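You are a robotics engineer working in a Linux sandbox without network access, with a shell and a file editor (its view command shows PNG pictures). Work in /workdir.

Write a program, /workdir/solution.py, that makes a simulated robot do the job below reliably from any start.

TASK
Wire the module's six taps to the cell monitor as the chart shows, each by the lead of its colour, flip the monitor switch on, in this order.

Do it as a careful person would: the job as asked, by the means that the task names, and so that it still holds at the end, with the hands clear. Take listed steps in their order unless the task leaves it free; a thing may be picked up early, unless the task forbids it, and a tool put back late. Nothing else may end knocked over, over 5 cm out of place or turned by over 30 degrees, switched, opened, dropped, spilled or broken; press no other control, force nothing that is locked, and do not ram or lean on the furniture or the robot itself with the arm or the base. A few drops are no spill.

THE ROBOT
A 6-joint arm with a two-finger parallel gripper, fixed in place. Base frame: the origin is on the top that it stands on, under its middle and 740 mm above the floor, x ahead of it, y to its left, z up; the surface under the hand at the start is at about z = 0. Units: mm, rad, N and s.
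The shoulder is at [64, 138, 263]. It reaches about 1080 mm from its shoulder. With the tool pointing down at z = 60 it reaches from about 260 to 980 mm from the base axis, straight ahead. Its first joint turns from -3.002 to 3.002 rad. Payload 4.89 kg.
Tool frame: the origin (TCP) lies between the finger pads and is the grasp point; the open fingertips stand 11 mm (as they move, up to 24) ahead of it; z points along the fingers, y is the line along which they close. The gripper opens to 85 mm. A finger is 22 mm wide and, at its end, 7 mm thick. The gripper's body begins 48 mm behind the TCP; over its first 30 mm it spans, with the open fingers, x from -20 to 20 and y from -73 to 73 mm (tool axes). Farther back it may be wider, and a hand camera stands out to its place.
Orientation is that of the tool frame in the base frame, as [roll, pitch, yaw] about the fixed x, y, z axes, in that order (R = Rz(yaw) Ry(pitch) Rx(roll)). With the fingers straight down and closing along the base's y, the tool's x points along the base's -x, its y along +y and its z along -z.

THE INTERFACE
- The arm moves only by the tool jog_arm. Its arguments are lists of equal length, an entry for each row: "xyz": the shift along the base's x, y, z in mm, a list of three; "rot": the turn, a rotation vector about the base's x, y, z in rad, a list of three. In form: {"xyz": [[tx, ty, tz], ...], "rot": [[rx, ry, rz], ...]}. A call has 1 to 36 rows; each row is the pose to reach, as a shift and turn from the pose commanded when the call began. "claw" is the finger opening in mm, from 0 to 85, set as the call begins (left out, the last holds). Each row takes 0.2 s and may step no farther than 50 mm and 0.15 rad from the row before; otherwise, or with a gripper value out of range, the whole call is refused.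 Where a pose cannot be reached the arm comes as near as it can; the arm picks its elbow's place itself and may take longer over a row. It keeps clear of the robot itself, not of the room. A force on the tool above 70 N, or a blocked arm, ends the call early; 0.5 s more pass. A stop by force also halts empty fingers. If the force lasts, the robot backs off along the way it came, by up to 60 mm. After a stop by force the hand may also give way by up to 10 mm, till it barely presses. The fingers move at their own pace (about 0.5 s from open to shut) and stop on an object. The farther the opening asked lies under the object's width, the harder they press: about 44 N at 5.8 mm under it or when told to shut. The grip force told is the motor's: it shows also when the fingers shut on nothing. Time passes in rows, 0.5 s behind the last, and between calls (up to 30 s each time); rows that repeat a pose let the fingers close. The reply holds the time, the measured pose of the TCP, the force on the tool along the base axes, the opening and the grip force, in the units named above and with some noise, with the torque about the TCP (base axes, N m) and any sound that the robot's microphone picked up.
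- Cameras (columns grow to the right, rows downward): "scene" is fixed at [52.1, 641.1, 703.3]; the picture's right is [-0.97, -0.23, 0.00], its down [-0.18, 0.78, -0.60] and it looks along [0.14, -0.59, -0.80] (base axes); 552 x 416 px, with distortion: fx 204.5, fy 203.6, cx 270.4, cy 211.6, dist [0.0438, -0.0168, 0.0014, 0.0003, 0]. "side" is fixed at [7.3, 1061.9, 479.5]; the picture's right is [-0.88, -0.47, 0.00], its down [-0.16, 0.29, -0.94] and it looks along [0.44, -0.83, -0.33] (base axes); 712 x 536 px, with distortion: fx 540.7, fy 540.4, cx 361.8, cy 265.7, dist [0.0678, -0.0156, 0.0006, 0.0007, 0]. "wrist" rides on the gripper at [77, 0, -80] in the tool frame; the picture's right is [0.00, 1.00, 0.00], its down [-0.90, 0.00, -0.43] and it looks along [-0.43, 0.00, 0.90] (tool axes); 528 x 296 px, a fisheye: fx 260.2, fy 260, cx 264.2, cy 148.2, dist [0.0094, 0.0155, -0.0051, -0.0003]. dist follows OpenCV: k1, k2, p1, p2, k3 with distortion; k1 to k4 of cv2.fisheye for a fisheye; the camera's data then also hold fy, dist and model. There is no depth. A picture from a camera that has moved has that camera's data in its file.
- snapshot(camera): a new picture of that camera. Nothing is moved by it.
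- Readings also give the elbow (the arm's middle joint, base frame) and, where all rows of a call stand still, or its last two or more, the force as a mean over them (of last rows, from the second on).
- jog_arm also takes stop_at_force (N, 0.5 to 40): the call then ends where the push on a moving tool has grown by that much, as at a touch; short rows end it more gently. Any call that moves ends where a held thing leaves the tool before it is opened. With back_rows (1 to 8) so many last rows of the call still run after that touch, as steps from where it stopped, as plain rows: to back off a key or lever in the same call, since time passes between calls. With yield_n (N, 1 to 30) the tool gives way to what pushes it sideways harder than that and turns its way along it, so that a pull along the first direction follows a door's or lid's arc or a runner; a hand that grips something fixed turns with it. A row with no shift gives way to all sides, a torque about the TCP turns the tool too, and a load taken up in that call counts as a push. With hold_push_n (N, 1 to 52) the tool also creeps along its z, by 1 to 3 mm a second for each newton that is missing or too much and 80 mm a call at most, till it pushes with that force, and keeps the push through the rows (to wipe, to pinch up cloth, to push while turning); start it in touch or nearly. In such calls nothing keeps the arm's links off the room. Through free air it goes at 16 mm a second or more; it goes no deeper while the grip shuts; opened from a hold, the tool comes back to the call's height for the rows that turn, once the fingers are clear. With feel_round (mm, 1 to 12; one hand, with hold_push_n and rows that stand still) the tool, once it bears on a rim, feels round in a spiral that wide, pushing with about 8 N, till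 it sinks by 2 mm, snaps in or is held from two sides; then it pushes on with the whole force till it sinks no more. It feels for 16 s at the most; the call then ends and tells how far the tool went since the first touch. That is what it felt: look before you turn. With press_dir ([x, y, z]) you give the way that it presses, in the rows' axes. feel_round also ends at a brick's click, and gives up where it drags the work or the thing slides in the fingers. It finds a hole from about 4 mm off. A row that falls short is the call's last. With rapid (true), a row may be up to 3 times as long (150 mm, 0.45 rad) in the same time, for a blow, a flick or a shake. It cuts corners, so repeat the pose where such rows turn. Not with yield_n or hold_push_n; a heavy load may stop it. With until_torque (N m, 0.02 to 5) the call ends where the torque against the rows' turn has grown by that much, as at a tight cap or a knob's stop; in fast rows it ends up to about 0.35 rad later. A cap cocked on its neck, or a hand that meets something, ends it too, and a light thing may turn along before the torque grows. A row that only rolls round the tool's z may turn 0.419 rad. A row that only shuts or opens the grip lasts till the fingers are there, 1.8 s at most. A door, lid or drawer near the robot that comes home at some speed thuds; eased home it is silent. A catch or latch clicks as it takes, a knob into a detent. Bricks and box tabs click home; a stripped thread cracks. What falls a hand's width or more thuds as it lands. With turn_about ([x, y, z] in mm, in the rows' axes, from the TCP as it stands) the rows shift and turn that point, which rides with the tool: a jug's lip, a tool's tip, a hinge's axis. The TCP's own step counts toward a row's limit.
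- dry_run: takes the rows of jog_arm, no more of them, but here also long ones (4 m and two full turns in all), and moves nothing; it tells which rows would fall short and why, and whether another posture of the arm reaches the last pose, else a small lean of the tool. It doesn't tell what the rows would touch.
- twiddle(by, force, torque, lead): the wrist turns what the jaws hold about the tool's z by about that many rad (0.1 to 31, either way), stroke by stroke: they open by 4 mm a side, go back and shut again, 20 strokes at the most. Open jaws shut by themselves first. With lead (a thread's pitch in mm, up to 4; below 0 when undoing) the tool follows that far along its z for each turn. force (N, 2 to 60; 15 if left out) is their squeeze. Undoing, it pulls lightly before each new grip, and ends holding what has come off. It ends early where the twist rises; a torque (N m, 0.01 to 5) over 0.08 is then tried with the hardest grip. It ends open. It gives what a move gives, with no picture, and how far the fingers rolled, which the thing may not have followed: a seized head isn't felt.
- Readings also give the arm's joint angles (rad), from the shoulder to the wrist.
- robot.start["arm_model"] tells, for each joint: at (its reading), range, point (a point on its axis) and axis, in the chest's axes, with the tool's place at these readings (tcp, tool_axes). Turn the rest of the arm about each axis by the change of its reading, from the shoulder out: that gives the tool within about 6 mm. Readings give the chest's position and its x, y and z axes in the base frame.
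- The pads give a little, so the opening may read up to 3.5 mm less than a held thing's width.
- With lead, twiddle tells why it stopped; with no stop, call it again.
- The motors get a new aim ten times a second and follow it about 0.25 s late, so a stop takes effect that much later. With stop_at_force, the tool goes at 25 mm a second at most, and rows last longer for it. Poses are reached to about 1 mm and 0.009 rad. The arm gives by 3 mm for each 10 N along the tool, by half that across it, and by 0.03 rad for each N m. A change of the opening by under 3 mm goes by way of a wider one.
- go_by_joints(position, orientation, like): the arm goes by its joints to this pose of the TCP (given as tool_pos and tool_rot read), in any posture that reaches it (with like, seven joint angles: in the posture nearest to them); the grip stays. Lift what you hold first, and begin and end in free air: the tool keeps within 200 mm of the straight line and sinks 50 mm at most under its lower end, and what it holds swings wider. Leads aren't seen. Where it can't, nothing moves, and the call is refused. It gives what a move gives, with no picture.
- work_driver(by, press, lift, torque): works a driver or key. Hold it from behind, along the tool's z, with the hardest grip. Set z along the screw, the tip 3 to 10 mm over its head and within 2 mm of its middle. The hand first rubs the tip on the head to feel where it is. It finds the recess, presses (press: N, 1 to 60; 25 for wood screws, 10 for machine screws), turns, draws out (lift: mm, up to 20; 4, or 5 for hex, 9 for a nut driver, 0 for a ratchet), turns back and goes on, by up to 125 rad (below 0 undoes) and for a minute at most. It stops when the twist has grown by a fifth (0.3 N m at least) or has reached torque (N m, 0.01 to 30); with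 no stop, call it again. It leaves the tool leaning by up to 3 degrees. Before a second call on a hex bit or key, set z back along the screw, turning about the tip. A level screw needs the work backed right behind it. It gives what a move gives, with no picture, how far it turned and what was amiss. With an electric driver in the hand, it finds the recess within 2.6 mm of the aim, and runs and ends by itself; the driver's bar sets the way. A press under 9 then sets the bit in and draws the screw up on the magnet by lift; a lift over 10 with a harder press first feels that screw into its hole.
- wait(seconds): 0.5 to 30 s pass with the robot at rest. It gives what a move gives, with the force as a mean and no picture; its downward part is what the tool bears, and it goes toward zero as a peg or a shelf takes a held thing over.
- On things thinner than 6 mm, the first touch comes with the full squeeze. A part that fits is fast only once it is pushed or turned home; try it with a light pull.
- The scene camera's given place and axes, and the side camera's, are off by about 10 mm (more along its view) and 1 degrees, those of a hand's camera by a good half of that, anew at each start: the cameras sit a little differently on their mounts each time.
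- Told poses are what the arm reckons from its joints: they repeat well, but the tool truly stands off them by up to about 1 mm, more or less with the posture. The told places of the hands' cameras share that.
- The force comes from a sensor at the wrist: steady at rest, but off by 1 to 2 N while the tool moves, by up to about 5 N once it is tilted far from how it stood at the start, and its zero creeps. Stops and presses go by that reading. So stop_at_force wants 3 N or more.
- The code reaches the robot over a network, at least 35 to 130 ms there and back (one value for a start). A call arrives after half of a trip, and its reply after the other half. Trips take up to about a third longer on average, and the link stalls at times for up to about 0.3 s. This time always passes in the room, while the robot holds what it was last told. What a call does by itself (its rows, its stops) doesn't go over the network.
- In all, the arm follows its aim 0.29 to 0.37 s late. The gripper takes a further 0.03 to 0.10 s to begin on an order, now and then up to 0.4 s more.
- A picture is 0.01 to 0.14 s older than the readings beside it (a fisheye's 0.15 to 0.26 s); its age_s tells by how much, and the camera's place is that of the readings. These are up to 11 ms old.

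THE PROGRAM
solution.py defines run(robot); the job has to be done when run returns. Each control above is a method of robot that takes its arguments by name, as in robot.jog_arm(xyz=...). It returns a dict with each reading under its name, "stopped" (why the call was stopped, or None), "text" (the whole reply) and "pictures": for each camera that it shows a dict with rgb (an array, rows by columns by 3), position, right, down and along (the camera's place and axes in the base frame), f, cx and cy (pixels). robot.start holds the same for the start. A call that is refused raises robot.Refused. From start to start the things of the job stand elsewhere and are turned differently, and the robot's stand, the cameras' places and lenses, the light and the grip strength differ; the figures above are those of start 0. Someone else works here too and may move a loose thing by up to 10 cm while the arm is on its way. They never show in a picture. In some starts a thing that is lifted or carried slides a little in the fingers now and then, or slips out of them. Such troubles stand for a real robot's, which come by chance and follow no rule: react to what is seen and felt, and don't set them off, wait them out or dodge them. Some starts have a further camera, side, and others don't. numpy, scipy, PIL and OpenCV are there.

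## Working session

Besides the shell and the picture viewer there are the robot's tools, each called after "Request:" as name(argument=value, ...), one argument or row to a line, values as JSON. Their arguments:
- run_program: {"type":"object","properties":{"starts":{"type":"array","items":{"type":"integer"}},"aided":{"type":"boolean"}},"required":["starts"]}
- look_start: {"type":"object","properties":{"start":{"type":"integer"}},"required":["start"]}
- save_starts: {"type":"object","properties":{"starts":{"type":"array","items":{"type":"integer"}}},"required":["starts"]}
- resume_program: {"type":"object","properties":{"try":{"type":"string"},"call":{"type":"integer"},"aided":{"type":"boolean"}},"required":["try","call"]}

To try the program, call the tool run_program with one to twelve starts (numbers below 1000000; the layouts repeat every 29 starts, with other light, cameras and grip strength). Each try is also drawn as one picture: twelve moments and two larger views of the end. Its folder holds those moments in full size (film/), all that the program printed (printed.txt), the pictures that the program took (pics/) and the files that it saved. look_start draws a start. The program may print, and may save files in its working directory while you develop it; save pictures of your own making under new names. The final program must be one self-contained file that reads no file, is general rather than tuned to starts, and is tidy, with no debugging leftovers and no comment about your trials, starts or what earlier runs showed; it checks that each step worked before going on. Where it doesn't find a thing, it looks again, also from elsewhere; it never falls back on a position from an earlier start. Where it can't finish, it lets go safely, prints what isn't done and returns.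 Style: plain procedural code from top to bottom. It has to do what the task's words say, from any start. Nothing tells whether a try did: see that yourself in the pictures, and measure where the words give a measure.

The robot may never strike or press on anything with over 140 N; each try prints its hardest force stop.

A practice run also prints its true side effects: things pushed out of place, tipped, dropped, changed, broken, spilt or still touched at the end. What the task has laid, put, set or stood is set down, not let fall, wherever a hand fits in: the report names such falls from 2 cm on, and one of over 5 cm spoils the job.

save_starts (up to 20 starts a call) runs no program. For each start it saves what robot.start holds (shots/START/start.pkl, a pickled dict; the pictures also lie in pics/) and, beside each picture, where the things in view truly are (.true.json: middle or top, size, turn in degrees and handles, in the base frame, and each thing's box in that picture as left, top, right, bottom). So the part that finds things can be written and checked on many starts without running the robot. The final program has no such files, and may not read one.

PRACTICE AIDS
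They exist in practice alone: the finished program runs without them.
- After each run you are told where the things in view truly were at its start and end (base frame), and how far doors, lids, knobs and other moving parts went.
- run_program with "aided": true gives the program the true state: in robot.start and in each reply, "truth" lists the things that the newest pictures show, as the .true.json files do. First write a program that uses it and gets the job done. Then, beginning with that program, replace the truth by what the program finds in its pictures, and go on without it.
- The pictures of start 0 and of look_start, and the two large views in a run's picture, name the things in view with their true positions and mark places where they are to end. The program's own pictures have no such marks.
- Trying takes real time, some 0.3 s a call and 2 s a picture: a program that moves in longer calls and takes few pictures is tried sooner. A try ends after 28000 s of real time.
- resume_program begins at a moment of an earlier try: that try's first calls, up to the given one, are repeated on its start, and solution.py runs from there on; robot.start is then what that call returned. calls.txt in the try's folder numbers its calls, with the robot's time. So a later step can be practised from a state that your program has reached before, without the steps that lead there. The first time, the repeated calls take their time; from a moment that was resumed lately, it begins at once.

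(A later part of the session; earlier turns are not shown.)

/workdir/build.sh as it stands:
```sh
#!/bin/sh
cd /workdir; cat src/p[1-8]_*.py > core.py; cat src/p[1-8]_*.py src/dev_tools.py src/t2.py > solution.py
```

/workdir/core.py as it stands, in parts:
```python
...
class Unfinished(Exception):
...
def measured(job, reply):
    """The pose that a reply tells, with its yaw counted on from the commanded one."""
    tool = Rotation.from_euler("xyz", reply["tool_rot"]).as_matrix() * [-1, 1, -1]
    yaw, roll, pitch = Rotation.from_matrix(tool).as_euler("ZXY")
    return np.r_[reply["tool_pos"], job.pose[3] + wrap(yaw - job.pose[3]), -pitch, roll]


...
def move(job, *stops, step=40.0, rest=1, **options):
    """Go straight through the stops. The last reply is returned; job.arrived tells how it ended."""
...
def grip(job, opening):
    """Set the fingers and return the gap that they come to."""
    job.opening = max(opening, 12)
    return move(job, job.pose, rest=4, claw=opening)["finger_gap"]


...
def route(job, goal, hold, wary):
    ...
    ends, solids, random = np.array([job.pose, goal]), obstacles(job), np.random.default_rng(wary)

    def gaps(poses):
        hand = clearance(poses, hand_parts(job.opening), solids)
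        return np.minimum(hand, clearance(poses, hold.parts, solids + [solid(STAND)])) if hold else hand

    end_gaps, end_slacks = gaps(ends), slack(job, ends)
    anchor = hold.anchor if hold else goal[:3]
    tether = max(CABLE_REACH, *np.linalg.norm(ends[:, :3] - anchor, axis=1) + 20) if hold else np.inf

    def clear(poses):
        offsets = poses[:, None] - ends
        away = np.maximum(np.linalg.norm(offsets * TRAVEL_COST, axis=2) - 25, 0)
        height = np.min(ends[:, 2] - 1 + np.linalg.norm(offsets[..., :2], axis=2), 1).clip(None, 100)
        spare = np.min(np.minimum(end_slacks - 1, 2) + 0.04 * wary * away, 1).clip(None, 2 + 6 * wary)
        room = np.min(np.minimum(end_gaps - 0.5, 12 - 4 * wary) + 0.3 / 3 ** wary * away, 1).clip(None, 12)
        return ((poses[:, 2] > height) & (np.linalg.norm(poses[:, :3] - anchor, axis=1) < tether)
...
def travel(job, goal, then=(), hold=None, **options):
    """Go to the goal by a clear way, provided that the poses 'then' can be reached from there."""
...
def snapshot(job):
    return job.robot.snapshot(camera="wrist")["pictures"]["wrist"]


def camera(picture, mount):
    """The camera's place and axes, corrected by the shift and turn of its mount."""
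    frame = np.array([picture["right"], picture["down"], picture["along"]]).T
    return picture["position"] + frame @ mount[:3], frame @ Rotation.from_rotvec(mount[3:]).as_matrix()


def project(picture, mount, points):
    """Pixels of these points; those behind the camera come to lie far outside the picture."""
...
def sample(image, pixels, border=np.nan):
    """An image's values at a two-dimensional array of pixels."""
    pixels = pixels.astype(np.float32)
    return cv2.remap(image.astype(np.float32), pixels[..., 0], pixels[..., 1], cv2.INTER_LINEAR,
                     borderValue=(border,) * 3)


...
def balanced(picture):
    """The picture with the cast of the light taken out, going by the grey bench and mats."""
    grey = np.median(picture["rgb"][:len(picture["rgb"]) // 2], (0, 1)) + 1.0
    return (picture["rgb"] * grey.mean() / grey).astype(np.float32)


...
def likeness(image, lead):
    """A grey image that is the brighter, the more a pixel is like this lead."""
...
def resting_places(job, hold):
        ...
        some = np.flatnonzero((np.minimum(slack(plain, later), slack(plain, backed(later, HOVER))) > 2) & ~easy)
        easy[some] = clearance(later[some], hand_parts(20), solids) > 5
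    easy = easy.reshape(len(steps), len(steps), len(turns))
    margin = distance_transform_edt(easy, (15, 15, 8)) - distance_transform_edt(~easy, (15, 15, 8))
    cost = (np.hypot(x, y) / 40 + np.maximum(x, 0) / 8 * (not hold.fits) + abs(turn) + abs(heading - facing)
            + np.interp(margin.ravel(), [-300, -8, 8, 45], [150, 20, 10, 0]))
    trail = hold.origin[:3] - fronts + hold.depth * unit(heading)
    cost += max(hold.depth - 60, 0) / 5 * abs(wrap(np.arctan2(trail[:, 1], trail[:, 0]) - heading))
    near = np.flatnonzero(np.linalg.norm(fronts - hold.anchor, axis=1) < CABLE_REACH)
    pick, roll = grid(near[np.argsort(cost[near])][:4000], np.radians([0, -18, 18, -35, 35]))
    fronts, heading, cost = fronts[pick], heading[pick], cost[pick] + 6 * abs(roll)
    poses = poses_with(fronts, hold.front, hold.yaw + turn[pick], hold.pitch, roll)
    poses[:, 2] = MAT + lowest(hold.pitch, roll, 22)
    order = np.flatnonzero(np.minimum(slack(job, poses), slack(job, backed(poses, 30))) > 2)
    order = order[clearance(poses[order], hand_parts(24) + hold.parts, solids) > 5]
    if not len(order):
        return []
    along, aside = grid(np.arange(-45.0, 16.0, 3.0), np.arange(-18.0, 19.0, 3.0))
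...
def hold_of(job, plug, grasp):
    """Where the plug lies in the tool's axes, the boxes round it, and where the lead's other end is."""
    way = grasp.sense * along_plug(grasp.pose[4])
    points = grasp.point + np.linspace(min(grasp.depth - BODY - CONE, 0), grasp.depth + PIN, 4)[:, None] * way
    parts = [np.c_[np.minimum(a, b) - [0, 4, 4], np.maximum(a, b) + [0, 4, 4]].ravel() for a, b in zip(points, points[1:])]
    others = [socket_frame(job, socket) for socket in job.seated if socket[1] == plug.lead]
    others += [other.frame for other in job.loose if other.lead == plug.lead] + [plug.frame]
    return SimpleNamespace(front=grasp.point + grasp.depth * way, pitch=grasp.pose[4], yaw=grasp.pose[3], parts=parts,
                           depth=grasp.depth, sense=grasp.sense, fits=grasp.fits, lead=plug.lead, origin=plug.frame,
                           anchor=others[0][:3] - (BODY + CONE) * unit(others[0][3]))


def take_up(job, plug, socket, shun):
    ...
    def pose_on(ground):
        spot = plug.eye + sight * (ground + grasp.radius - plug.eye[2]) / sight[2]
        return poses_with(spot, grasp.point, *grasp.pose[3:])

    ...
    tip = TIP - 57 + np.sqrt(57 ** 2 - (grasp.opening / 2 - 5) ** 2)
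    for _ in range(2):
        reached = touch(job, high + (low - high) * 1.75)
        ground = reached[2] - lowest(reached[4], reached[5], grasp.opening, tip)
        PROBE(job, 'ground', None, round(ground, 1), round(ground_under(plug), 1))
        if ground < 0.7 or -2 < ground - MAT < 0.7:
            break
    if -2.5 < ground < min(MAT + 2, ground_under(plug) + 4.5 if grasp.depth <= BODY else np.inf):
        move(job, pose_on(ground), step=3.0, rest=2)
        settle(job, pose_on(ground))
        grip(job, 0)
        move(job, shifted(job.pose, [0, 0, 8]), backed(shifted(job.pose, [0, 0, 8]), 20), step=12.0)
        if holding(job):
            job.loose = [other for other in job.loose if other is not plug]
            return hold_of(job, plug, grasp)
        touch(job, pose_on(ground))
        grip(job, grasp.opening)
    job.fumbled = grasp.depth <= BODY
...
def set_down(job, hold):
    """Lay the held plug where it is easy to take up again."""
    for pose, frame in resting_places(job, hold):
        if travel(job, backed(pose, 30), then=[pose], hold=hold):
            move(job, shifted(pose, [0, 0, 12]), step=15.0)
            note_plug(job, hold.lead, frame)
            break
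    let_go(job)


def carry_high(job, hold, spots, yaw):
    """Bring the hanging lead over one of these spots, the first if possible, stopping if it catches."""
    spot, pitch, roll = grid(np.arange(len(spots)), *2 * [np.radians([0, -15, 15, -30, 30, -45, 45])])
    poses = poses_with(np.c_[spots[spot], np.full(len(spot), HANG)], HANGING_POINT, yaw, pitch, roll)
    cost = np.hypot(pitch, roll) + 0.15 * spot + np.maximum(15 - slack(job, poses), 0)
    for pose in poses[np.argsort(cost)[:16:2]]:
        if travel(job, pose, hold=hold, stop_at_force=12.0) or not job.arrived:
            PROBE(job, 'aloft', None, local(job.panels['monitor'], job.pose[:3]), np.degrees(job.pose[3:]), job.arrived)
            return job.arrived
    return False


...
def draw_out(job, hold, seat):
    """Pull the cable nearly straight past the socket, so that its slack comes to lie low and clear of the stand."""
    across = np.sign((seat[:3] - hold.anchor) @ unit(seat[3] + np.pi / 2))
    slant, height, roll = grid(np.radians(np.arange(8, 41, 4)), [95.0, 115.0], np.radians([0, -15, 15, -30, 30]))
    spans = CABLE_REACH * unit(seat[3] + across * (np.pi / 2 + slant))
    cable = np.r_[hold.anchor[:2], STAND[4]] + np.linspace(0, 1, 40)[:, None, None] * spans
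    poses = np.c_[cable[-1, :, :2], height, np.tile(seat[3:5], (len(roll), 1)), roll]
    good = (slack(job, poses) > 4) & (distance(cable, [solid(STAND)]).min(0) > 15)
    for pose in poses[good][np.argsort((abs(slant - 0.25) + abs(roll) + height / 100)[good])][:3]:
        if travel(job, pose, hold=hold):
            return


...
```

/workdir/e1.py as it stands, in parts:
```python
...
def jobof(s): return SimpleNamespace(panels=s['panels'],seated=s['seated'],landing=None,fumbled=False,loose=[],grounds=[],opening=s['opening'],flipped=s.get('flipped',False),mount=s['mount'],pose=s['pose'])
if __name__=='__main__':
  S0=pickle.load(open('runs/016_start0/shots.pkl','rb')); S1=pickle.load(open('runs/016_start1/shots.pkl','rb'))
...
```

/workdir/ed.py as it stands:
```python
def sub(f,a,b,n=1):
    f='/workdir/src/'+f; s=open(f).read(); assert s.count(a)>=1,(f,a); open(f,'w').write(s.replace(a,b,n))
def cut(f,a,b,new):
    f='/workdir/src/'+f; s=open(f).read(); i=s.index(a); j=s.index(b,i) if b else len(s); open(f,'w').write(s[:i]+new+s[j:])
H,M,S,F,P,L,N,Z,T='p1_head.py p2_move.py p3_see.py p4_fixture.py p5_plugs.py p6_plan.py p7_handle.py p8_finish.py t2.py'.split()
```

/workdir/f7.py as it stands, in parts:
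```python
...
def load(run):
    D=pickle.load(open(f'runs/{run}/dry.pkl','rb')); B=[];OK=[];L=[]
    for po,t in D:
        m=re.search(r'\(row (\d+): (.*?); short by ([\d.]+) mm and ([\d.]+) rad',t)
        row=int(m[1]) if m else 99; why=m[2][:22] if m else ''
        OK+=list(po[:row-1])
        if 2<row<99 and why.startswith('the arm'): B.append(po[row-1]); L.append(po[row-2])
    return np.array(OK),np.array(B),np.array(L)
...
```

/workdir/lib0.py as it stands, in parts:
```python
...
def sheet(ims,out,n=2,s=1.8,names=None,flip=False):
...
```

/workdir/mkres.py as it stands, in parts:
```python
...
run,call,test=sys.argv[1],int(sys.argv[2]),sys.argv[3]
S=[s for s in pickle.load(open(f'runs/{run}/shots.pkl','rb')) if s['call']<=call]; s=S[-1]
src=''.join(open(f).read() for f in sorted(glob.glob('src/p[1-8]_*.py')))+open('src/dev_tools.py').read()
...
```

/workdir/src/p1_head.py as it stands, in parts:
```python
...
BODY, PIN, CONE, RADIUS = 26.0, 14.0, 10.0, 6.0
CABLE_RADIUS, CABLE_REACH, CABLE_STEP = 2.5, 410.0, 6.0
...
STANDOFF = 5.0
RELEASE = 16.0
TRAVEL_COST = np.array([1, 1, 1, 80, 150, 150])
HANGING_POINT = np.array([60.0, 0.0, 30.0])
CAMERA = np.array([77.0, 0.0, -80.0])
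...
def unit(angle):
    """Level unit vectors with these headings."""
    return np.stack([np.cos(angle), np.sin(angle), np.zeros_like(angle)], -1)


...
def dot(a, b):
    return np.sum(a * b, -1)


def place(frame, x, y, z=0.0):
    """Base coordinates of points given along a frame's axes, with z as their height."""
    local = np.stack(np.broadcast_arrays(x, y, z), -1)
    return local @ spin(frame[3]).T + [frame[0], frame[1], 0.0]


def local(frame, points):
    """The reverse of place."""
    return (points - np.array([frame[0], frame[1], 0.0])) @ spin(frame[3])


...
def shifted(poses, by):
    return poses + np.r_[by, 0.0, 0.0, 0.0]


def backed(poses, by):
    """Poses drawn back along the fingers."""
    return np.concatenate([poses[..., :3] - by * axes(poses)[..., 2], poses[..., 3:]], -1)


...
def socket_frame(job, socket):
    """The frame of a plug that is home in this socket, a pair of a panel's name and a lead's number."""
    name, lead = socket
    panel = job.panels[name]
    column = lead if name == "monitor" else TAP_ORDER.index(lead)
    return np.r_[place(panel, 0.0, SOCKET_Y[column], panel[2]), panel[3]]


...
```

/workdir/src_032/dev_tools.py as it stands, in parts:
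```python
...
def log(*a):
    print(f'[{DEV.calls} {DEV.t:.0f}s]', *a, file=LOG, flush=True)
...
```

```bash
cd /workdir && python - <<'E'
import pickle,glob
from e1 import *
S=pickle.load(open('runs/033_start98/shots.pkl','rb'))
print([s['call'] for s in S][:70])
ims=[s['pic']['rgb'] for s in S if s['call'] in (177,186,199,227,270,316)]
sheet(ims,'v.png',s=1.3)
E
grep -v -e worked -e DRY runs/033_start98/log.txt | sed -n '1,/search orange/p' | cut -c1-150 | tail -42
```

```text
[3, 6, 9, 12, 15, 18, 21, 24, 28, 31, 41, 47, 51, 63, 69, 73, 83, 89, 93, 105, 114, 118, 130, 136, 140, 152, 158, 161, 165, 177, 186, 189, 213, 225, 250, 254, 270, 299, 303, 316, 345, 350, 363, 393, 398, 411, 440, 445, 460, 490, 495, 508, 538, 543, 558, 588, 593, 608, 638, 643, 658, 687, 691, 706, 735, 740, 754, 783, 788, 803]
[42 61s]    pushed [ 1.7  1.1 -0. ] F [-2. -0. -0.] gap 11.2 
[44 64s]  plug_in ('module', 0) True roll 0
[47 68s] search black [([-125.5, 424.9, -70.5], 0.83)] truth 
[51 74s]  hover ([-125.1, 425.2, -70.5], 0.83, 'd', 22, 'ypr', [0.0, 7.0, 0.0], 'cost', 3.0, '', '')
[53 79s]    ground 8.1 8.2
[58 87s]  take_up True gap 11.7
[60 94s]    drawn [-297.42   21.52   95.  ] -29.999999999999996
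[63 99s]    before [-19.1   0.   -0. ] F [-1. -1.  0.] gap 11.2 
[64 103s]    pushed [ 1.7  1.1 -0. ] F [-1. -0.  1.] gap 11.2 
[66 106s]  plug_in ('monitor', 0) True roll 0
[69 110s] search brown [([20.6, 426.2, -89.1], 0.81), ([60.7, 426.8, -89.0], 0.8)] truth 
[73 116s]  hover ([60.2, 427.7, -90.2], 0.81, 'd', 22, 'ypr', [0.0, 0.0, 0.0], 'cost', 4.4, '', '')
[75 122s]    ground 8.4 7.4
[78 126s]  take_up True gap 11.7
[83 135s]    before [-19.7   0.2   0.3] F [-0. -0.  0.] gap 11.2 
[84 139s]    pushed [0.2 1.  0.7] F [-2.  1.  0.] gap 11.2 
[86 142s]  plug_in ('module', 1) True roll 0
[89 146s] search brown [([39.5, 444.2, -22.0], 0.83)] truth 
[93 151s]  hover ([40.1, 444.4, -22.6], 0.8, 'd', 22, 'ypr', [0.0, 3.0, 0.0], 'cost', 13.3, '', '')
[95 156s]    ground 8.2 9.9
[100 164s]  take_up True gap 11.2
[100 164s]    drawn [ 18.69 452.74  61.46] 0.4111524896821685
[105 174s]    before [-18.1   0.4   0.2] F [ 0. -1.  0.] gap 11.2 
[106 176s]    pushed [-10.8   1.    0.4] F [-0.  0.  2.] gap 11.2 
[107 179s]    felt [-3.4  1.5  2. ] F [-1.  0.  1.] gap 11.2 
[111 185s]  plug_in ('monitor', 1) True roll 0
[114 190s] search red [([-51.6, 425.9, -89.6], 0.92), ([-11.7, 425.9, -88.4], 0.91)] truth 
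[118 196s]  hover ([-11.4, 425.8, -89.0], 0.91, 'd', 22, 'ypr', [0.0, 0.0, 0.0], 'cost', 2.1, '', '')
[120 201s]    ground 8.2 7.3
[125 209s]  take_up True gap 11.7
[130 218s]    before [-18.7   0.1   0.5] F [ 0. -0. -0.] gap 11.7 
[131 222s]    pushed [1.9 1.  0.1] F [-0. -0. -0.] gap 11.7 
[133 224s]  plug_in ('module', 2) True roll 0
[136 229s] search red [([-33.1, 451.8, 18.0], 0.92)] truth 
[140 235s]  hover ([-32.5, 452.3, 18.0], 0.9, 'd', 22, 'ypr', [0.0, 3.0, 0.0], 'cost', 13.5, '', '')
[142 240s]    ground 8.2 9.4
[147 248s]  take_up True gap 11.7
[147 248s]    drawn [-53.87 445.68  62.25] 0.010623230371145133
[152 257s]    before [-18.6   0.7  -0.4] F [-0. -0. -1.] gap 11.2 
[153 261s]    pushed [ 0.3  1.2 -0.2] F [-1.  0.  0.] gap 11.2 
[155 264s]  plug_in ('monitor', 2) True roll -6
[161 274s] search orange [([-50.8, -166.2, 89.4], 0.92), ([-10.3, -167.3, 88.2], 0.91)] truth 
```

View /workdir/v.png

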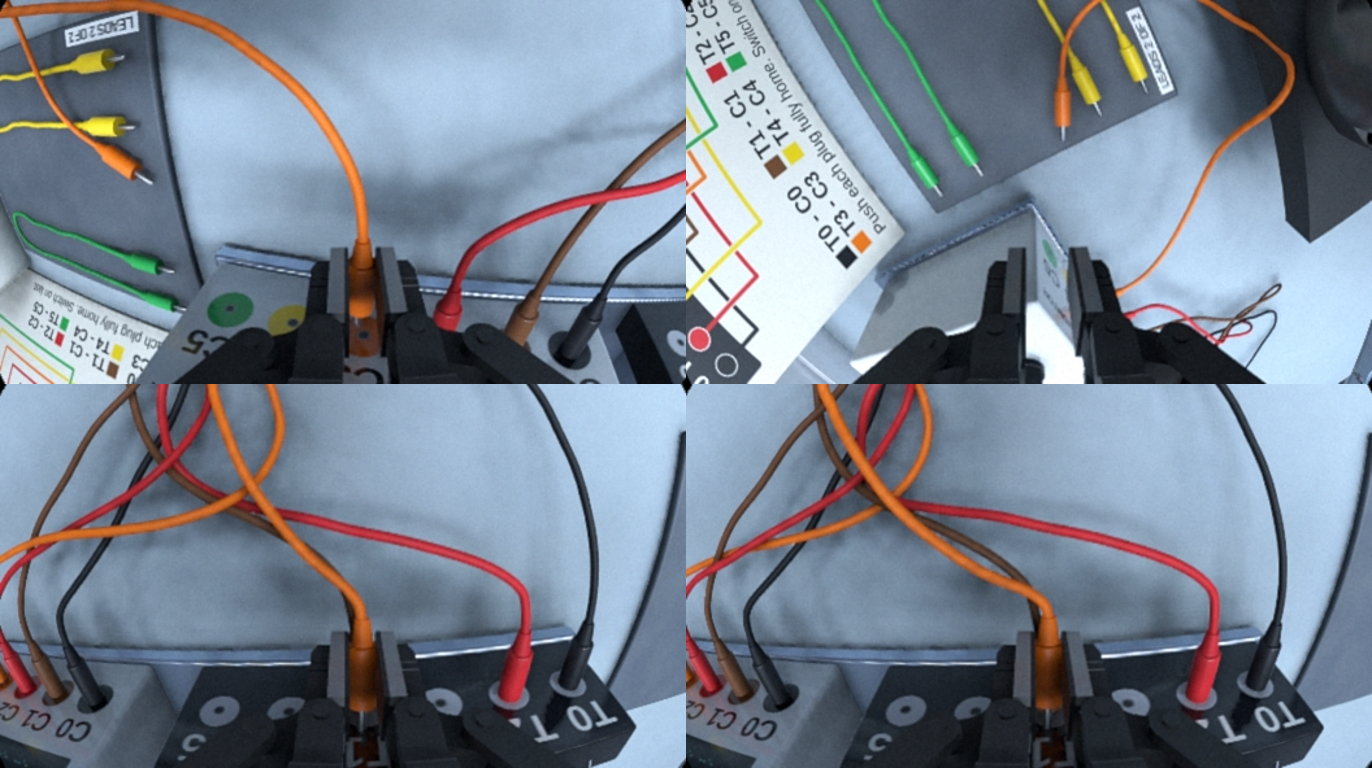

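```bash
cd /workdir && head -1 runs/033_start98/log.txt; python - <<'E'
import pickle,glob
from e1 import *
S=pickle.load(open('runs/033_start98/shots.pkl','rb'))
ims=[]
for s in S:
    if s['call'] in (186,189,213,225,250,254):
        im=s['pic']['rgb'].copy(); mon=s['panels']['monitor']
        for z in (0,125):
            c=place(mon,np.array([0,168,168,0,0.]),np.array([-110,-110,110,110,-110.]),z)
            pts=np.concatenate([np.linspace(a,b,30) for a,b in zip(c,c[1:])])
            for p in project(s['pic'],s['mount'],pts): 
                if abs(p).max()<2000: cv2.circle(im,tuple(int(v) for v in p),1,(255,0,255),-1)
        cv2.putText(im,str(s['call']),(5,20),0,0.7,(255,255,255),2); ims.append(im)
sheet(ims,'v.png',s=1.2)
E
sed -n '184,232p' runs/033_start98/calls.txt | cut -c1-150 | grep -v dry_run
```

```text
[24 30s] monitor [339.75 148.05  49.66   0.4 ] [  2.09 250.58  49.9 ]
185 317.6 s jog_arm
186 317.6 s snapshot
188 323.7 s jog_arm
189 323.7 s snapshot
190 326.7 s jog_arm
192 331.3 s jog_arm
193 332.9 s go_by_joints
194 334.5 s go_by_joints
195 336.1 s go_by_joints
196 337.6 s go_by_joints
197 339.2 s go_by_joints
199 342.9 s jog_arm
200 344.0 s jog_arm
201 345.8 s jog_arm
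202 347.0 s jog_arm
203 348.1 s jog_arm
205 351.6 s jog_arm
206 353.3 s go_by_joints
207 354.9 s go_by_joints
208 356.5 s go_by_joints
209 358.1 s go_by_joints
210 359.7 s go_by_joints
212 362.9 s jog_arm
213 362.9 s snapshot
224 371.8 s jog_arm
225 371.9 s snapshot
227 377.2 s jog_arm
228 378.3 s jog_arm
229 382.1 s jog_arm
230 382.7 s jog_arm
231 384.0 s jog_arm
232 385.3 s jog_arm
```

View /workdir/v.png

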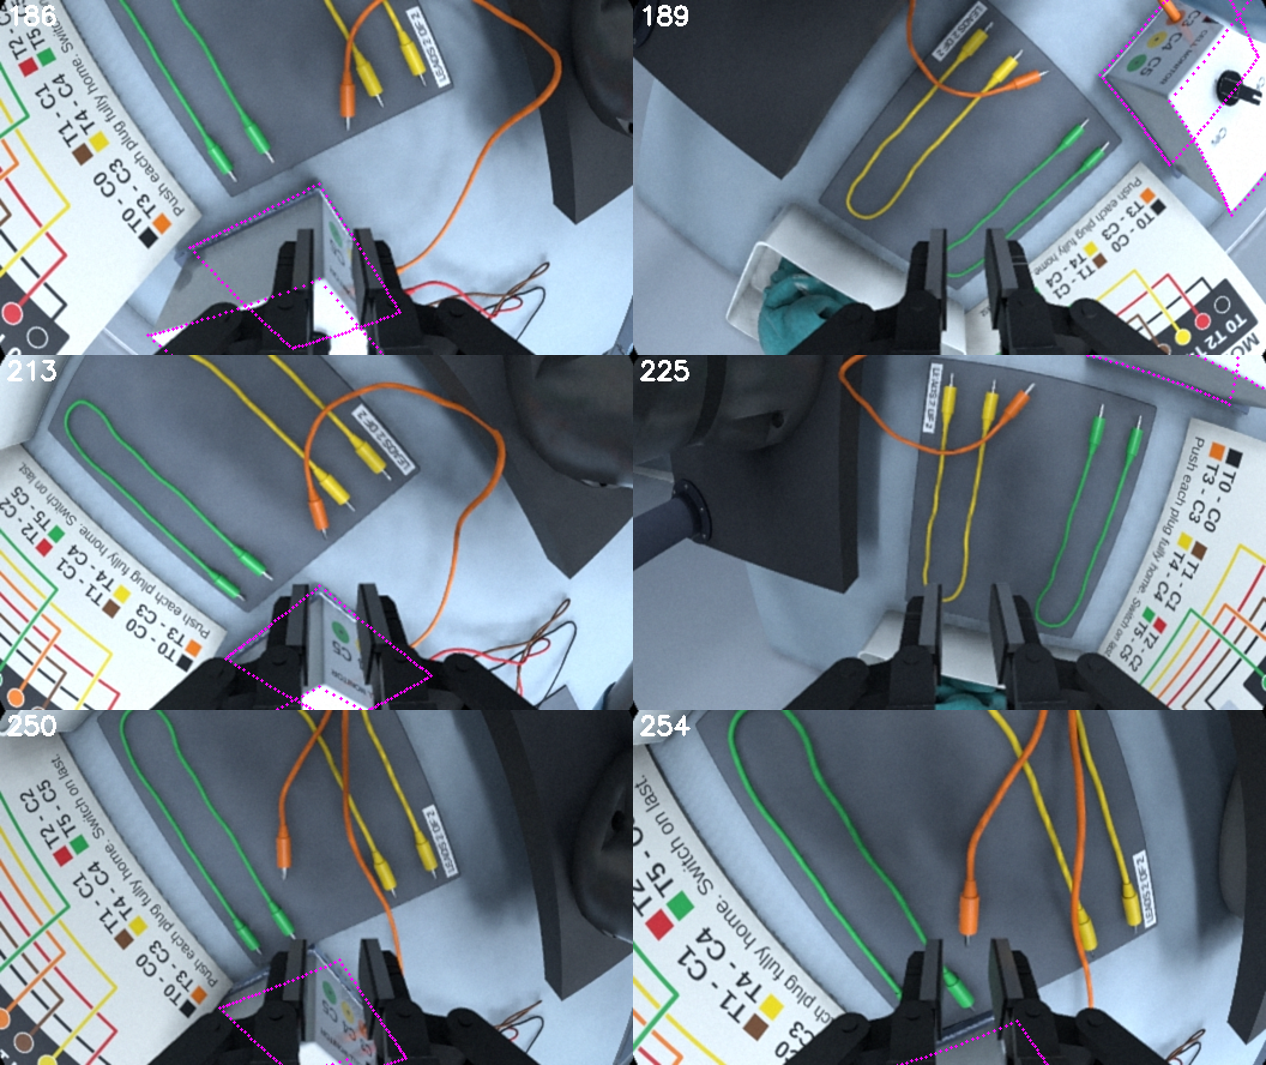

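```bash
cd /workdir && grep -v DRY runs/033_start89/log.txt | sed -n '/search yellow/,$p' | cut -c1-170 | head -60; grep -h "heard" runs/03[23]*/log.txt | grep -v -e click -e DONE | cut -c1-100; grep -B8 "plug_in ('monitor', 1)" runs/032_start62/log.txt | cut -c1-150
```

```text
[246 420s] search yellow [([-118.1, -161.6, 90.1], 0.91), ([-78.1, -161.8, 88.9], 0.91)] truth 
[257 438s]  hover ([-77.6, -161.5, 88.9], 0.89, 'd', 22, 'ypr', [0.0, 7.0, 0.0], 'cost', 2.6, '', 'FLIP')
[259 443s]    ground 7.8 7.6
[264 450s]  take_up True gap 11.6
[267 455s]    before [-19.   -0.3   0.1] F [ 0. -1.  0.] gap 11.6 
[268 458s]    pushed [-0.1  0.4 -0.7] F [ 2.  2. -1.] gap 11.6 
[269 460s]    worked [ 2.1  0.7 -0.2] F [-18.  -2.  -1.] gap 11.6 
[271 463s]  plug_in ('monitor', 4) True roll 0
[281 477s] search yellow [([-119.2, -160.6, 74.7], 0.91)] truth 
[287 487s]  hover ([-119.4, -160.2, 75.2], 0.87, 'd', 157, 'ypr', [-71.0, 0.0, 0.0], 'cost', 8.4, 'FETCH', '')
[289 490s]    ground 7.8 8.4
[294 498s]  take_up True gap 3.2
[301 513s]  set_down [ -87.4 -215.2   79.2]
[305 520s] search yellow [([-165.2, -192.3, 123.3], 0.88)] truth 
[311 531s]  hover ([-167.3, -191.4, 124.0], 0.88, 'd', 97, 'ypr', [166.0, -12.0, 0.0], 'cost', 7.9, 'FETCH', '')
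[313 535s]    ground 7.8 2.5
[318 542s]  take_up True gap 2.4
[325 558s]  set_down [-175.1 -287.2   64.5]
[329 566s] search yellow [([-173.7, -269.0, 80.2], 0.9)] truth 
[336 574s]  hover ([-174.6, -273.8, 81.4], 0.87, 'd', 22, 'ypr', [0.0, 7.0, 8.0], 'cost', 5.4, '', '')
[338 580s]    ground -0.4 -0.1
[343 588s]  take_up True gap 11.2
[346 598s]    drawn [-149.16  343.07   95.  ] 0.0
[351 605s]    before [-18.4  -1.    0.5] F [-0. -0.  0.] gap 11.2 
[352 609s]    pushed [-0.2 -0.1 -0.2] F [-2. -0. -1.] gap 11.2 
[354 612s]  plug_in ('module', 4) True roll 0
[357 616s] search green [([25.7, -161.6, 90.1], 0.88), ([65.8, -162.3, 89.5], 0.87)] truth 
[361 622s]  hover ([65.9, -161.5, 89.5], 0.85, 'd', 22, 'ypr', [0.0, 3.0, 0.0], 'cost', 5.9, '', '')
[363 627s]    ground 7.7 8.8
[368 635s]  take_up True gap 11.2
[371 641s]    before [-19.   -0.1   0.1] F [ 2. -1. -1.] gap 11.2 
[372 644s]    pushed [ 1.2  0.9 -0.9] F [ 0. -0. -5.] gap 11.2 
[374 648s]  plug_in ('monitor', 5) True roll 30
[377 652s] search green [([26.2, -159.4, 64.2], 0.88)] truth 
[381 657s]  hover ([26.2, -158.8, 64.8], 0.85, 'd', 22, 'ypr', [-0.0, 3.0, 0.0], 'cost', 1.9, '', '')
[383 662s]    ground 7.8 9.0
[388 669s]  take_up True gap 11.2
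[390 678s]    drawn [-149.16  309.07   95.  ] 0.0
[395 685s]    before [-19.8   0.1   0.3] F [ 0. -0.  0.] gap 11.2 
[396 688s]    pushed [ 1.5 -0.1  0.4] F [-1. -0.  1.] gap 11.2 
[398 691s]  plug_in ('module', 5) True roll 0
[401 694s]    contrast [0.63, 0.39, 1.08, 1.02, 0.91, 0.67]
[404 697s]    contrast [0.59, 0.51, 1.11, 1.09, 0.97, 0.74]
[407 700s]    knob 34.0
[413 716s]     ['heard: click', 'stopped in row 27: the torque grew by the amount asked; the commanded pose is now the meas']
[413 716s]    turn [-0.   0.3 -0.2] F [-1. -1.  3.] gap 12.0  -35.0 [0.14, 0.13, 0.42] {'click', 'heard', 'snap'}
[418 721s]    knob -28.0
[418 721s] DONE {'click', 'heard', 'snap'}
[326 624s]     ['heard: thud']
[346 658s]     ['heard: pop']
[103 197s]  plug_in ('module', 1) True roll 0
[106 202s] search brown [([59.6, 434.4, -24.5], 0.79)] truth 
[110 207s]  hover ([59.6, 434.0, -25.2], 0.82, 'd', 22, 'ypr', [0.0, 3.0, 0.0], 'cost', 13.3, '', '')
[112 212s]    ground 7.7
[117 220s]  take_up True gap 11.5
[119 229s]    drawn [-151.06 -161.16   95.  ] 0.0
[124 237s]    before [-18.4   0.   -1. ] F [-1.  0.  0.] gap 11.2 
[125 240s]    pushed [-1.1 -0.5 -1.1] F [ 5. -1. -0.] gap 11.2 
[127 243s]  plug_in ('monitor', 1) True roll 0
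```

```bash
cd /workdir && cp -r src src_033 && python - <<'E'
from ed import *
sub(N,'''                           anchor=others[0][:3] - (BODY + CONE) * unit(others[0][3]))''',
'''                           anchor=others[0][:3] - (BODY + CONE) * unit(others[0][3]),
                           reach=CABLE_REACH - max(grasp.depth - BODY - CONE, 0))''')
sub(M,"tether = max(CABLE_REACH, *np","tether = max(hold.reach, *np")
sub(L,"    near = np.flatnonzero(np.linalg.norm(fronts - hold.anchor, axis=1) < CABLE_REACH)\n",
"    near = np.flatnonzero(np.linalg.norm(fronts - hold.depth * unit(heading) - hold.anchor, axis=1) < hold.reach)\n")
sub(N,"        if travel(job, backed(pose, 30), then=[pose], hold=hold):\n","        if travel(job, backed(pose, 30), then=[pose], hold=hold, stop_at_force=SNAG):\n")
sub(N,"hold=hold, stop_at_force=12.0) or not","hold=hold, stop_at_force=SNAG) or not")
sub(N,'''        if travel(job, pose, hold=hold):
            return
''','''        if travel(job, pose, hold=hold, stop_at_force=SNAG) or not job.arrived:
            return
''')
sub(H,"RELEASE = 16.0\n","RELEASE = 16.0\nSNAG = 12.0\n")
sub(N,'''        move(job, pose_on(ground), step=3.0, rest=2)
''','''        move(job, pose_on(ground), step=3.0, rest=2, stop_at_force=SNAG)
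''')
E
grep -n "before" runs/033_start114/log.txt | head -2
cat > x8.py <<'E'
def test(job):
    seat=socket_frame(job,('module',0)); ahead=unit(seat[3]); p0=job.pose.copy()
    def show(w):
        r=job.reading; T=job.robot.snapshot(camera='wrist').get('truth') or []
        t=[t['centre'] for t in T if t['name']=='black plug' and t['centre'][2]>30]
        log(w,round((measured(job,r)-p0)[:3]@ahead,1),'cmd',round((job.pose-p0)[:3]@ahead,1),'F',round(np.dot(r['contact_force'],ahead),1),job.heard,t); job.heard.clear()
    move(job,shifted(p0,12*ahead),step=2.,rest=3); show('in')
    for k in range(12):
        move(job,shifted(job.pose,1.0*ahead),rest=3); s='snap' in job.heard; show('in')
        if s: break
    grip(job,16); show('open'); grip(job,0); show('shut')
    for k in range(4):
        move(job,shifted(job.pose,1.0*ahead),rest=3); show('more')
    for k in range(16):
        move(job,shifted(job.pose,-1.0*ahead),rest=3); s='pop' in job.heard; show('out')
        if s: break
E
python mkres.py 033_start114 41 x8.py; sed -n 38,43p runs/033_start114/calls.txt
```

```text
6:[41 60s]    before [-18.8  -0.6  -0.3] F [1. 1. 0.] gap 11.7 
14:[65 104s]    before [-18.5  -0.5  -0.4] F [ 1.  0. -1.] gap 11.7 
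38 56.8 s jog_arm
39 58.2 s jog_arm
40 59.5 s jog_arm
41 59.6 s snapshot
42 63.1 s jog_arm
43 64.8 s jog_arm
```

Request:
resume_program(
  try="033_start114",
  call=41,
  aided=true,
)

```text
start 114: the program ran to its end; ended at 114 s after 62 calls; force stops 0; side effects: sl black lead b is still touched; picture: runs/034_start114/film.png
truly, at the start (base frame, mm): black lead middle [225.0, 714.0, 10.0]; black plug middle [206.0, 577.0, 14.0], turned -179.0 degrees; black plug middle [246.0, 577.0, 14.0], turned -179.0 degrees; brown lead middle [369.0, 716.0, 10.0]; brown plug middle [350.0, 579.0, 14.0], turned -179.0 degrees; brown plug middle [390.0, 579.0, 14.0], turned -179.0 degrees; red lead middle [297.0, 715.0, 10.0]; red plug middle [278.0, 578.0, 14.0], turned -179.0 degrees; red plug middle [318.0, 578.0, 14.0], turned -179.0 degrees; orange lead middle [312.0, -161.0, 10.0]; orange plug middle [292.0, -24.0, 14.0], turned 0.0 degrees; orange plug middle [332.0, -24.0, 14.0], turned 0.0 degrees; yellow lead middle [240.0, -161.0, 10.0]; yellow plug middle [220.0, -24.0, 14.0], turned 0.0 degrees; yellow plug middle [260.0, -24.0, 14.0], turned 0.0 degrees; green lead middle [384.0, -161.0, 10.0]
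truly, at the end (base frame, mm): black lead middle [253.0, 620.0, 21.0]; black plug middle [202.0, 574.0, 14.0], turned -157.0 degrees; black plug middle [318.0, 485.0, 50.0], turned -90.0 degrees; brown lead middle [369.0, 716.0, 10.0]; brown plug middle [350.0, 579.0, 14.0], turned -179.0 degrees; brown plug middle [390.0, 579.0, 14.0], turned -179.0 degrees; red lead middle [297.0, 715.0, 10.0]; red plug middle [278.0, 578.0, 14.0], turned -179.0 degrees; red plug middle [318.0, 578.0, 14.0], turned -179.0 degrees; orange lead middle [312.0, -161.0, 10.0]; orange plug middle [292.0, -24.0, 14.0], turned 0.0 degrees; orange plug middle [332.0, -24.0, 14.0], turned 0.0 degrees; yellow lead middle [240.0, -161.0, 10.0]; yellow plug middle [220.0, -24.0, 14.0], turned 0.0 degrees; yellow plug middle [260.0, -24.0, 14.0], turned 0.0 degrees; green lead middle [384.0, -161.0, 10.0]
```

```bash
cd /workdir && cut -c1-120 runs/034_start114/log.txt
```

```text
[43 62s] in 10.6 cmd 12.0 F -2.5 set() [[320.0, 485.0, 50.0]]
[45 64s] in 11.7 cmd 13.0 F -3.7 set() [[321.0, 485.0, 50.0]]
[47 66s] in 12.4 cmd 14.0 F -4.7 set() [[322.0, 485.0, 50.0]]
[49 68s] in 12.8 cmd 15.0 F -5.7 set() [[322.0, 485.0, 50.0]]
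[51 69s] in 13.4 cmd 16.0 F -8.2 set() [[323.0, 485.0, 50.0]]
[53 71s] in 13.8 cmd 17.0 F -9.4 set() [[323.0, 485.0, 50.0]]
[55 73s] in 14.0 cmd 18.0 F -9.8 set() [[323.0, 485.0, 50.0]]
[57 74s] in 16.2 cmd 19.0 F -8.9 set() [[325.0, 485.0, 50.0]]
[59 76s] in 17.2 cmd 20.0 F -8.7 {'snap', 'heard'} [[327.0, 485.0, 50.0]]
[61 78s] open 17.2 cmd 20.0 F 0.5 set() [[327.0, 485.0, 50.0]]
[63 80s] shut 17.2 cmd 20.0 F 0.6 set() [[327.0, 485.0, 50.0]]
[65 82s] more 18.1 cmd 21.0 F -8.6 set() [[327.0, 485.0, 50.0]]
[67 84s] more 18.6 cmd 22.0 F -10.8 set() [[328.0, 485.0, 50.0]]
[69 85s] more 18.6 cmd 23.0 F -12.8 set() [[328.0, 485.0, 50.0]]
[71 87s] more 18.7 cmd 24.0 F -16.7 set() [[328.0, 485.0, 50.0]]
[73 89s] out 18.7 cmd 23.0 F -15.0 set() [[328.0, 485.0, 50.0]]
[75 90s] out 18.7 cmd 22.0 F -10.6 set() [[328.0, 485.0, 50.0]]
[77 92s] out 18.6 cmd 21.0 F -6.2 set() [[328.0, 485.0, 50.0]]
[79 94s] out 18.6 cmd 20.0 F -6.3 set() [[328.0, 485.0, 50.0]]
[81 95s] out 18.6 cmd 19.0 F -1.8 set() [[328.0, 485.0, 50.0]]
[83 97s] out 18.5 cmd 18.0 F 0.4 set() [[328.0, 485.0, 50.0]]
[85 99s] out 18.4 cmd 17.0 F 4.6 set() [[328.0, 485.0, 50.0]]
[87 100s] out 18.3 cmd 16.0 F 6.7 set() [[328.0, 485.0, 50.0]]
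[89 102s] out 18.3 cmd 15.0 F 8.8 set() [[328.0, 485.0, 50.0]]
[91 104s] out 16.9 cmd 14.0 F 9.7 set() [[327.0, 485.0, 50.0]]
[93 105s] out 15.9 cmd 13.0 F 9.4 set() [[325.0, 485.0, 50.0]]
[95 107s] out 14.7 cmd 12.0 F 9.8 set() [[324.0, 485.0, 50.0]]
[97 109s] out 14.7 cmd 11.0 F 9.8 set() [[324.0, 485.0, 50.0]]
[99 110s] out 10.9 cmd 10.0 F 3.4 set() [[320.0, 485.0, 50.0]]
[101 112s] out 10.1 cmd 9.0 F 3.8 set() [[320.0, 485.0, 50.0]]
[102 114s]     ['heard: pop']
[103 114s] out 8.4 cmd 8.0 F 0.8 {'heard', 'pop'} [[318.0, 485.0, 50.0]]
```

```bash
cd /workdir && ./build.sh && cat > g3.py <<'E'
import pickle,glob,re
from e1 import *
def checks(run):
    S=pickle.load(open(f'runs/{run}/shots.pkl','rb'))
    calls=[int(l[1:l.index(' ')]) for l in open(f'runs/{run}/log.txt') if 'contrast' in l]
    return [s for s in S if s['call'] in calls]
if __name__=='__main__':
  rows=[]
  for run,i in (('033_start89',0),('032_start62',0),('033_start93',1)):
    s=checks(run)[i]; job=jobof(s); name=('monitor','module')[i]; pan=job.panels[name]
    y,x=np.meshgrid(np.arange(-105,105,0.18),np.arange(-55,8,0.18))
    im=sample(s['pic']['rgb'],project(s['pic'],job.mount,place(pan,x,y,pan[2])),0).astype(np.uint8)
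    for xx in (0,-26): im[int((xx+55)/0.18),::6]=(255,255,255)
    rows.append(im); print(local(pan,camera(s['pic'],s['mount'])[0]))
  from PIL import Image; Image.fromarray(np.vstack(rows)).save('v.png')
E
python g3.py
```

```text
[-81.9   2.9 259.6]
[-75.9   1.1 270. ]
[-77.3   2.4 261.1]
```

View /workdir/v.png

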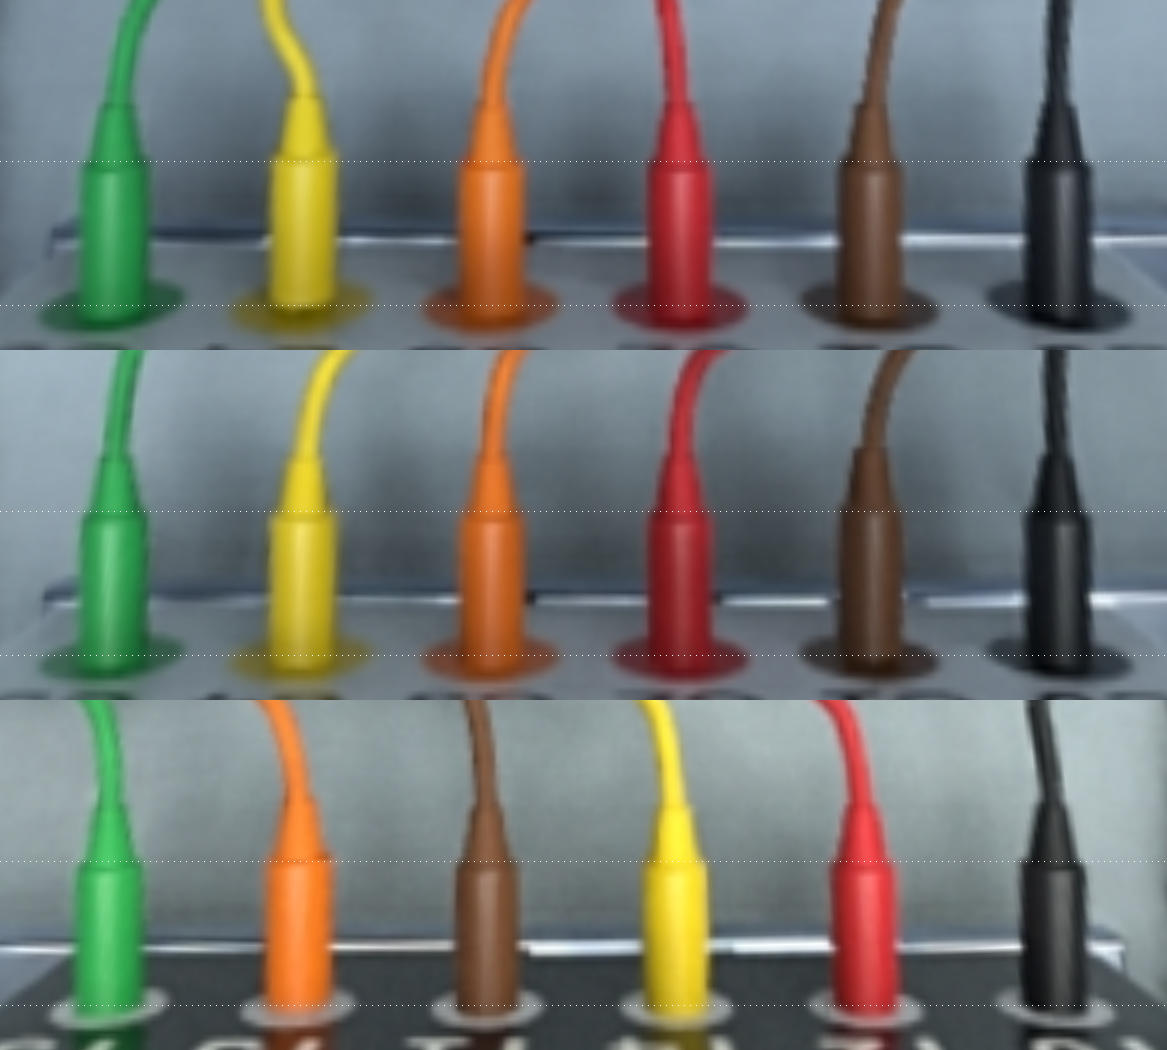

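```bash
cd /workdir && cat > g4.py <<'E'
from g3 import *
def plug_gap(job, picture, socket):
    frame = socket_frame(job, socket)
    x, y = np.meshgrid(np.arange(-54.0, -12.0, 0.25), np.arange(-11.0, 11.1, 0.25))
    view = likeness(sample(balanced(picture), project(picture, job.mount, place(frame, x, y, frame[2])), 128), socket[1])
    radius = np.interp(-x, [BODY, BODY + 0.1, BODY + CONE, BODY + CONE + 0.1], [RADIUS, 4.5, 3, CABLE_RADIUS])
    shape = cv2.GaussianBlur((abs(y) < radius).astype(np.float32), (0, 0), 3)[8:-8, 56:-12]
    scores = cv2.matchTemplate(view.astype(np.float32), shape, cv2.TM_CCOEFF_NORMED)
    return scores.max(), 14 - 0.25 * scores.max(0).argmax()
np.set_printoptions(precision=2)
for d in sorted(glob.glob('runs/03[23]_start*')):
    run=d[5:]; C=checks(run)
    if len(C)!=2: print(run,len(C)); continue
    R=np.array([plug_gap(jobof(s),s['pic'],(n,l)) for s,n in zip(C,('monitor','module')) for l in range(6)])
    print(run[4:].ljust(9),' '.join(f'{v:5.2f}' for v in R[:,1]),' min',R[:,0].min().round(2),R[:,0].argmin())
# empty sockets
S=pickle.load(open('runs/033_start89/shots.pkl','rb'))
for s in S[1:4]:
    print([np.round(plug_gap(jobof(s),s['pic'],(n,l))[0],2).item() for n in ('monitor','module') for l in range(6)])
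E
python g4.py
```

```text
start30    0.50 -0.25 -1.00 -0.75 -0.50 -0.50  0.75 -1.75 -0.75 -0.50 -0.25 -0.75  min 0.87 0
start58    0.00 -2.75 -1.50 -0.75 -0.75 -1.25  0.25 -1.25 -0.50 -0.50  1.00 -0.50  min 0.89 0
start61    1.00 -1.50 -0.75 -0.50  0.00 -0.25  0.75 -0.75 -0.25  1.75  1.25  0.25  min 0.87 0
start62    0.25 -0.75 -1.00 -0.75 -0.75 -0.50  0.50 -1.25 -0.75 -0.25 -0.25 -0.25  min 0.9 6
start65    0.25 -2.75 -1.50 -0.75 -1.00 -1.75  0.25 -1.50 -0.75 -0.50 -0.25 -0.50  min 0.89 6
start66    1.00 -2.00 -1.00 -0.75 -0.25 -0.75  0.75 -1.25 -0.25  0.25  0.00 -0.50  min 0.89 6
start72    0.25 -2.00 -1.00 -0.50  0.00 -0.50  0.00 -1.25  0.00  0.00 -0.25 -0.25  min 0.88 6
start74   -0.25 -3.00 -1.75 -0.75 -0.50 -0.75  0.25 -1.25 -0.75  0.50  0.00  0.50  min 0.88 0
start75    0.00 -3.00 -1.00 -1.25 -1.00 -1.25  0.25 -2.25 -0.75 -0.75 -1.00 -1.25  min 0.91 6
start76    0.50 -1.25 -0.75 -0.50 -0.25 -0.50  0.50 -1.25 -0.50  0.75  0.50  0.00  min 0.88 6
start101   0.00 -2.25  9.50 -0.50  3.75 -0.75  0.00 -1.75 -1.25 -0.75 -0.75 -0.50  min 0.77 2
start104   0.00 -2.00 -0.75 -0.75 -0.25 -0.75  0.25 -2.00 -0.50 -0.50 -0.75 -1.00  min 0.92 6
start112   0.25 -2.75 -1.25 -0.75 -0.25 -1.25  0.00 -2.50 -1.25 -0.75 -0.75 -0.50  min 0.91 0
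start114   0.00 -2.50 -1.50 -0.50 -0.25 -1.50  0.50 -1.25 -0.75 -0.50  0.00 -0.25  min 0.89 0
start89    0.50 -2.50 -1.25 -0.25  1.50 -0.75  0.25 -1.50 -0.75 -0.75 -0.25 -0.50  min 0.89 6
start92    1.50 -1.25 -1.00 -0.75 -0.25 -0.75  0.50 -1.25 -0.75 -0.50  0.00 -0.25  min 0.88 0
start93    0.25 -2.25 -1.50 -0.50 -0.50 -1.25  0.25 -1.25 -0.75  1.00  0.00 -0.25  min 0.89 6
start96   -0.25 -3.00 -3.00  6.00 -3.00 -1.75 -0.25 -1.75 -1.00  0.00 -0.25 -0.25  min 0.79 2
start97    0.75 -2.00 -1.00  0.00  0.25 -1.00  0.75 -1.00 -0.50  0.00  0.25 -0.25  min 0.87 6
033_start98 0
[0.30000001192092896, 0.10000000149011612, 0.10999999940395355, 0.10000000149011612, 0.07999999821186066, -0.019999999552965164, -0.30000001192092896, 0.0, 0.0, 0.10999999940395355, 0.20999999344348907, 0.10999999940395355]
[0.3400000035762787, 0.3400000035762787, 0.05999999865889549, 0.10000000149011612, 0.3100000023841858, 0.03999999910593033, 0.3499999940395355, 0.17000000178813934, 0.12999999523162842, 0.10000000149011612, 0.14000000059604645, 0.11999999731779099]
[0.33000001311302185, 0.18000000715255737, 0.15000000596046448, -0.11999999731779099, 0.029999999329447746, 0.12999999523162842, 0.28999999165534973, 0.05000000074505806, 0.11999999731779099, 0.009999999776482582, 0.10000000149011612, 0.05999999865889549]
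```

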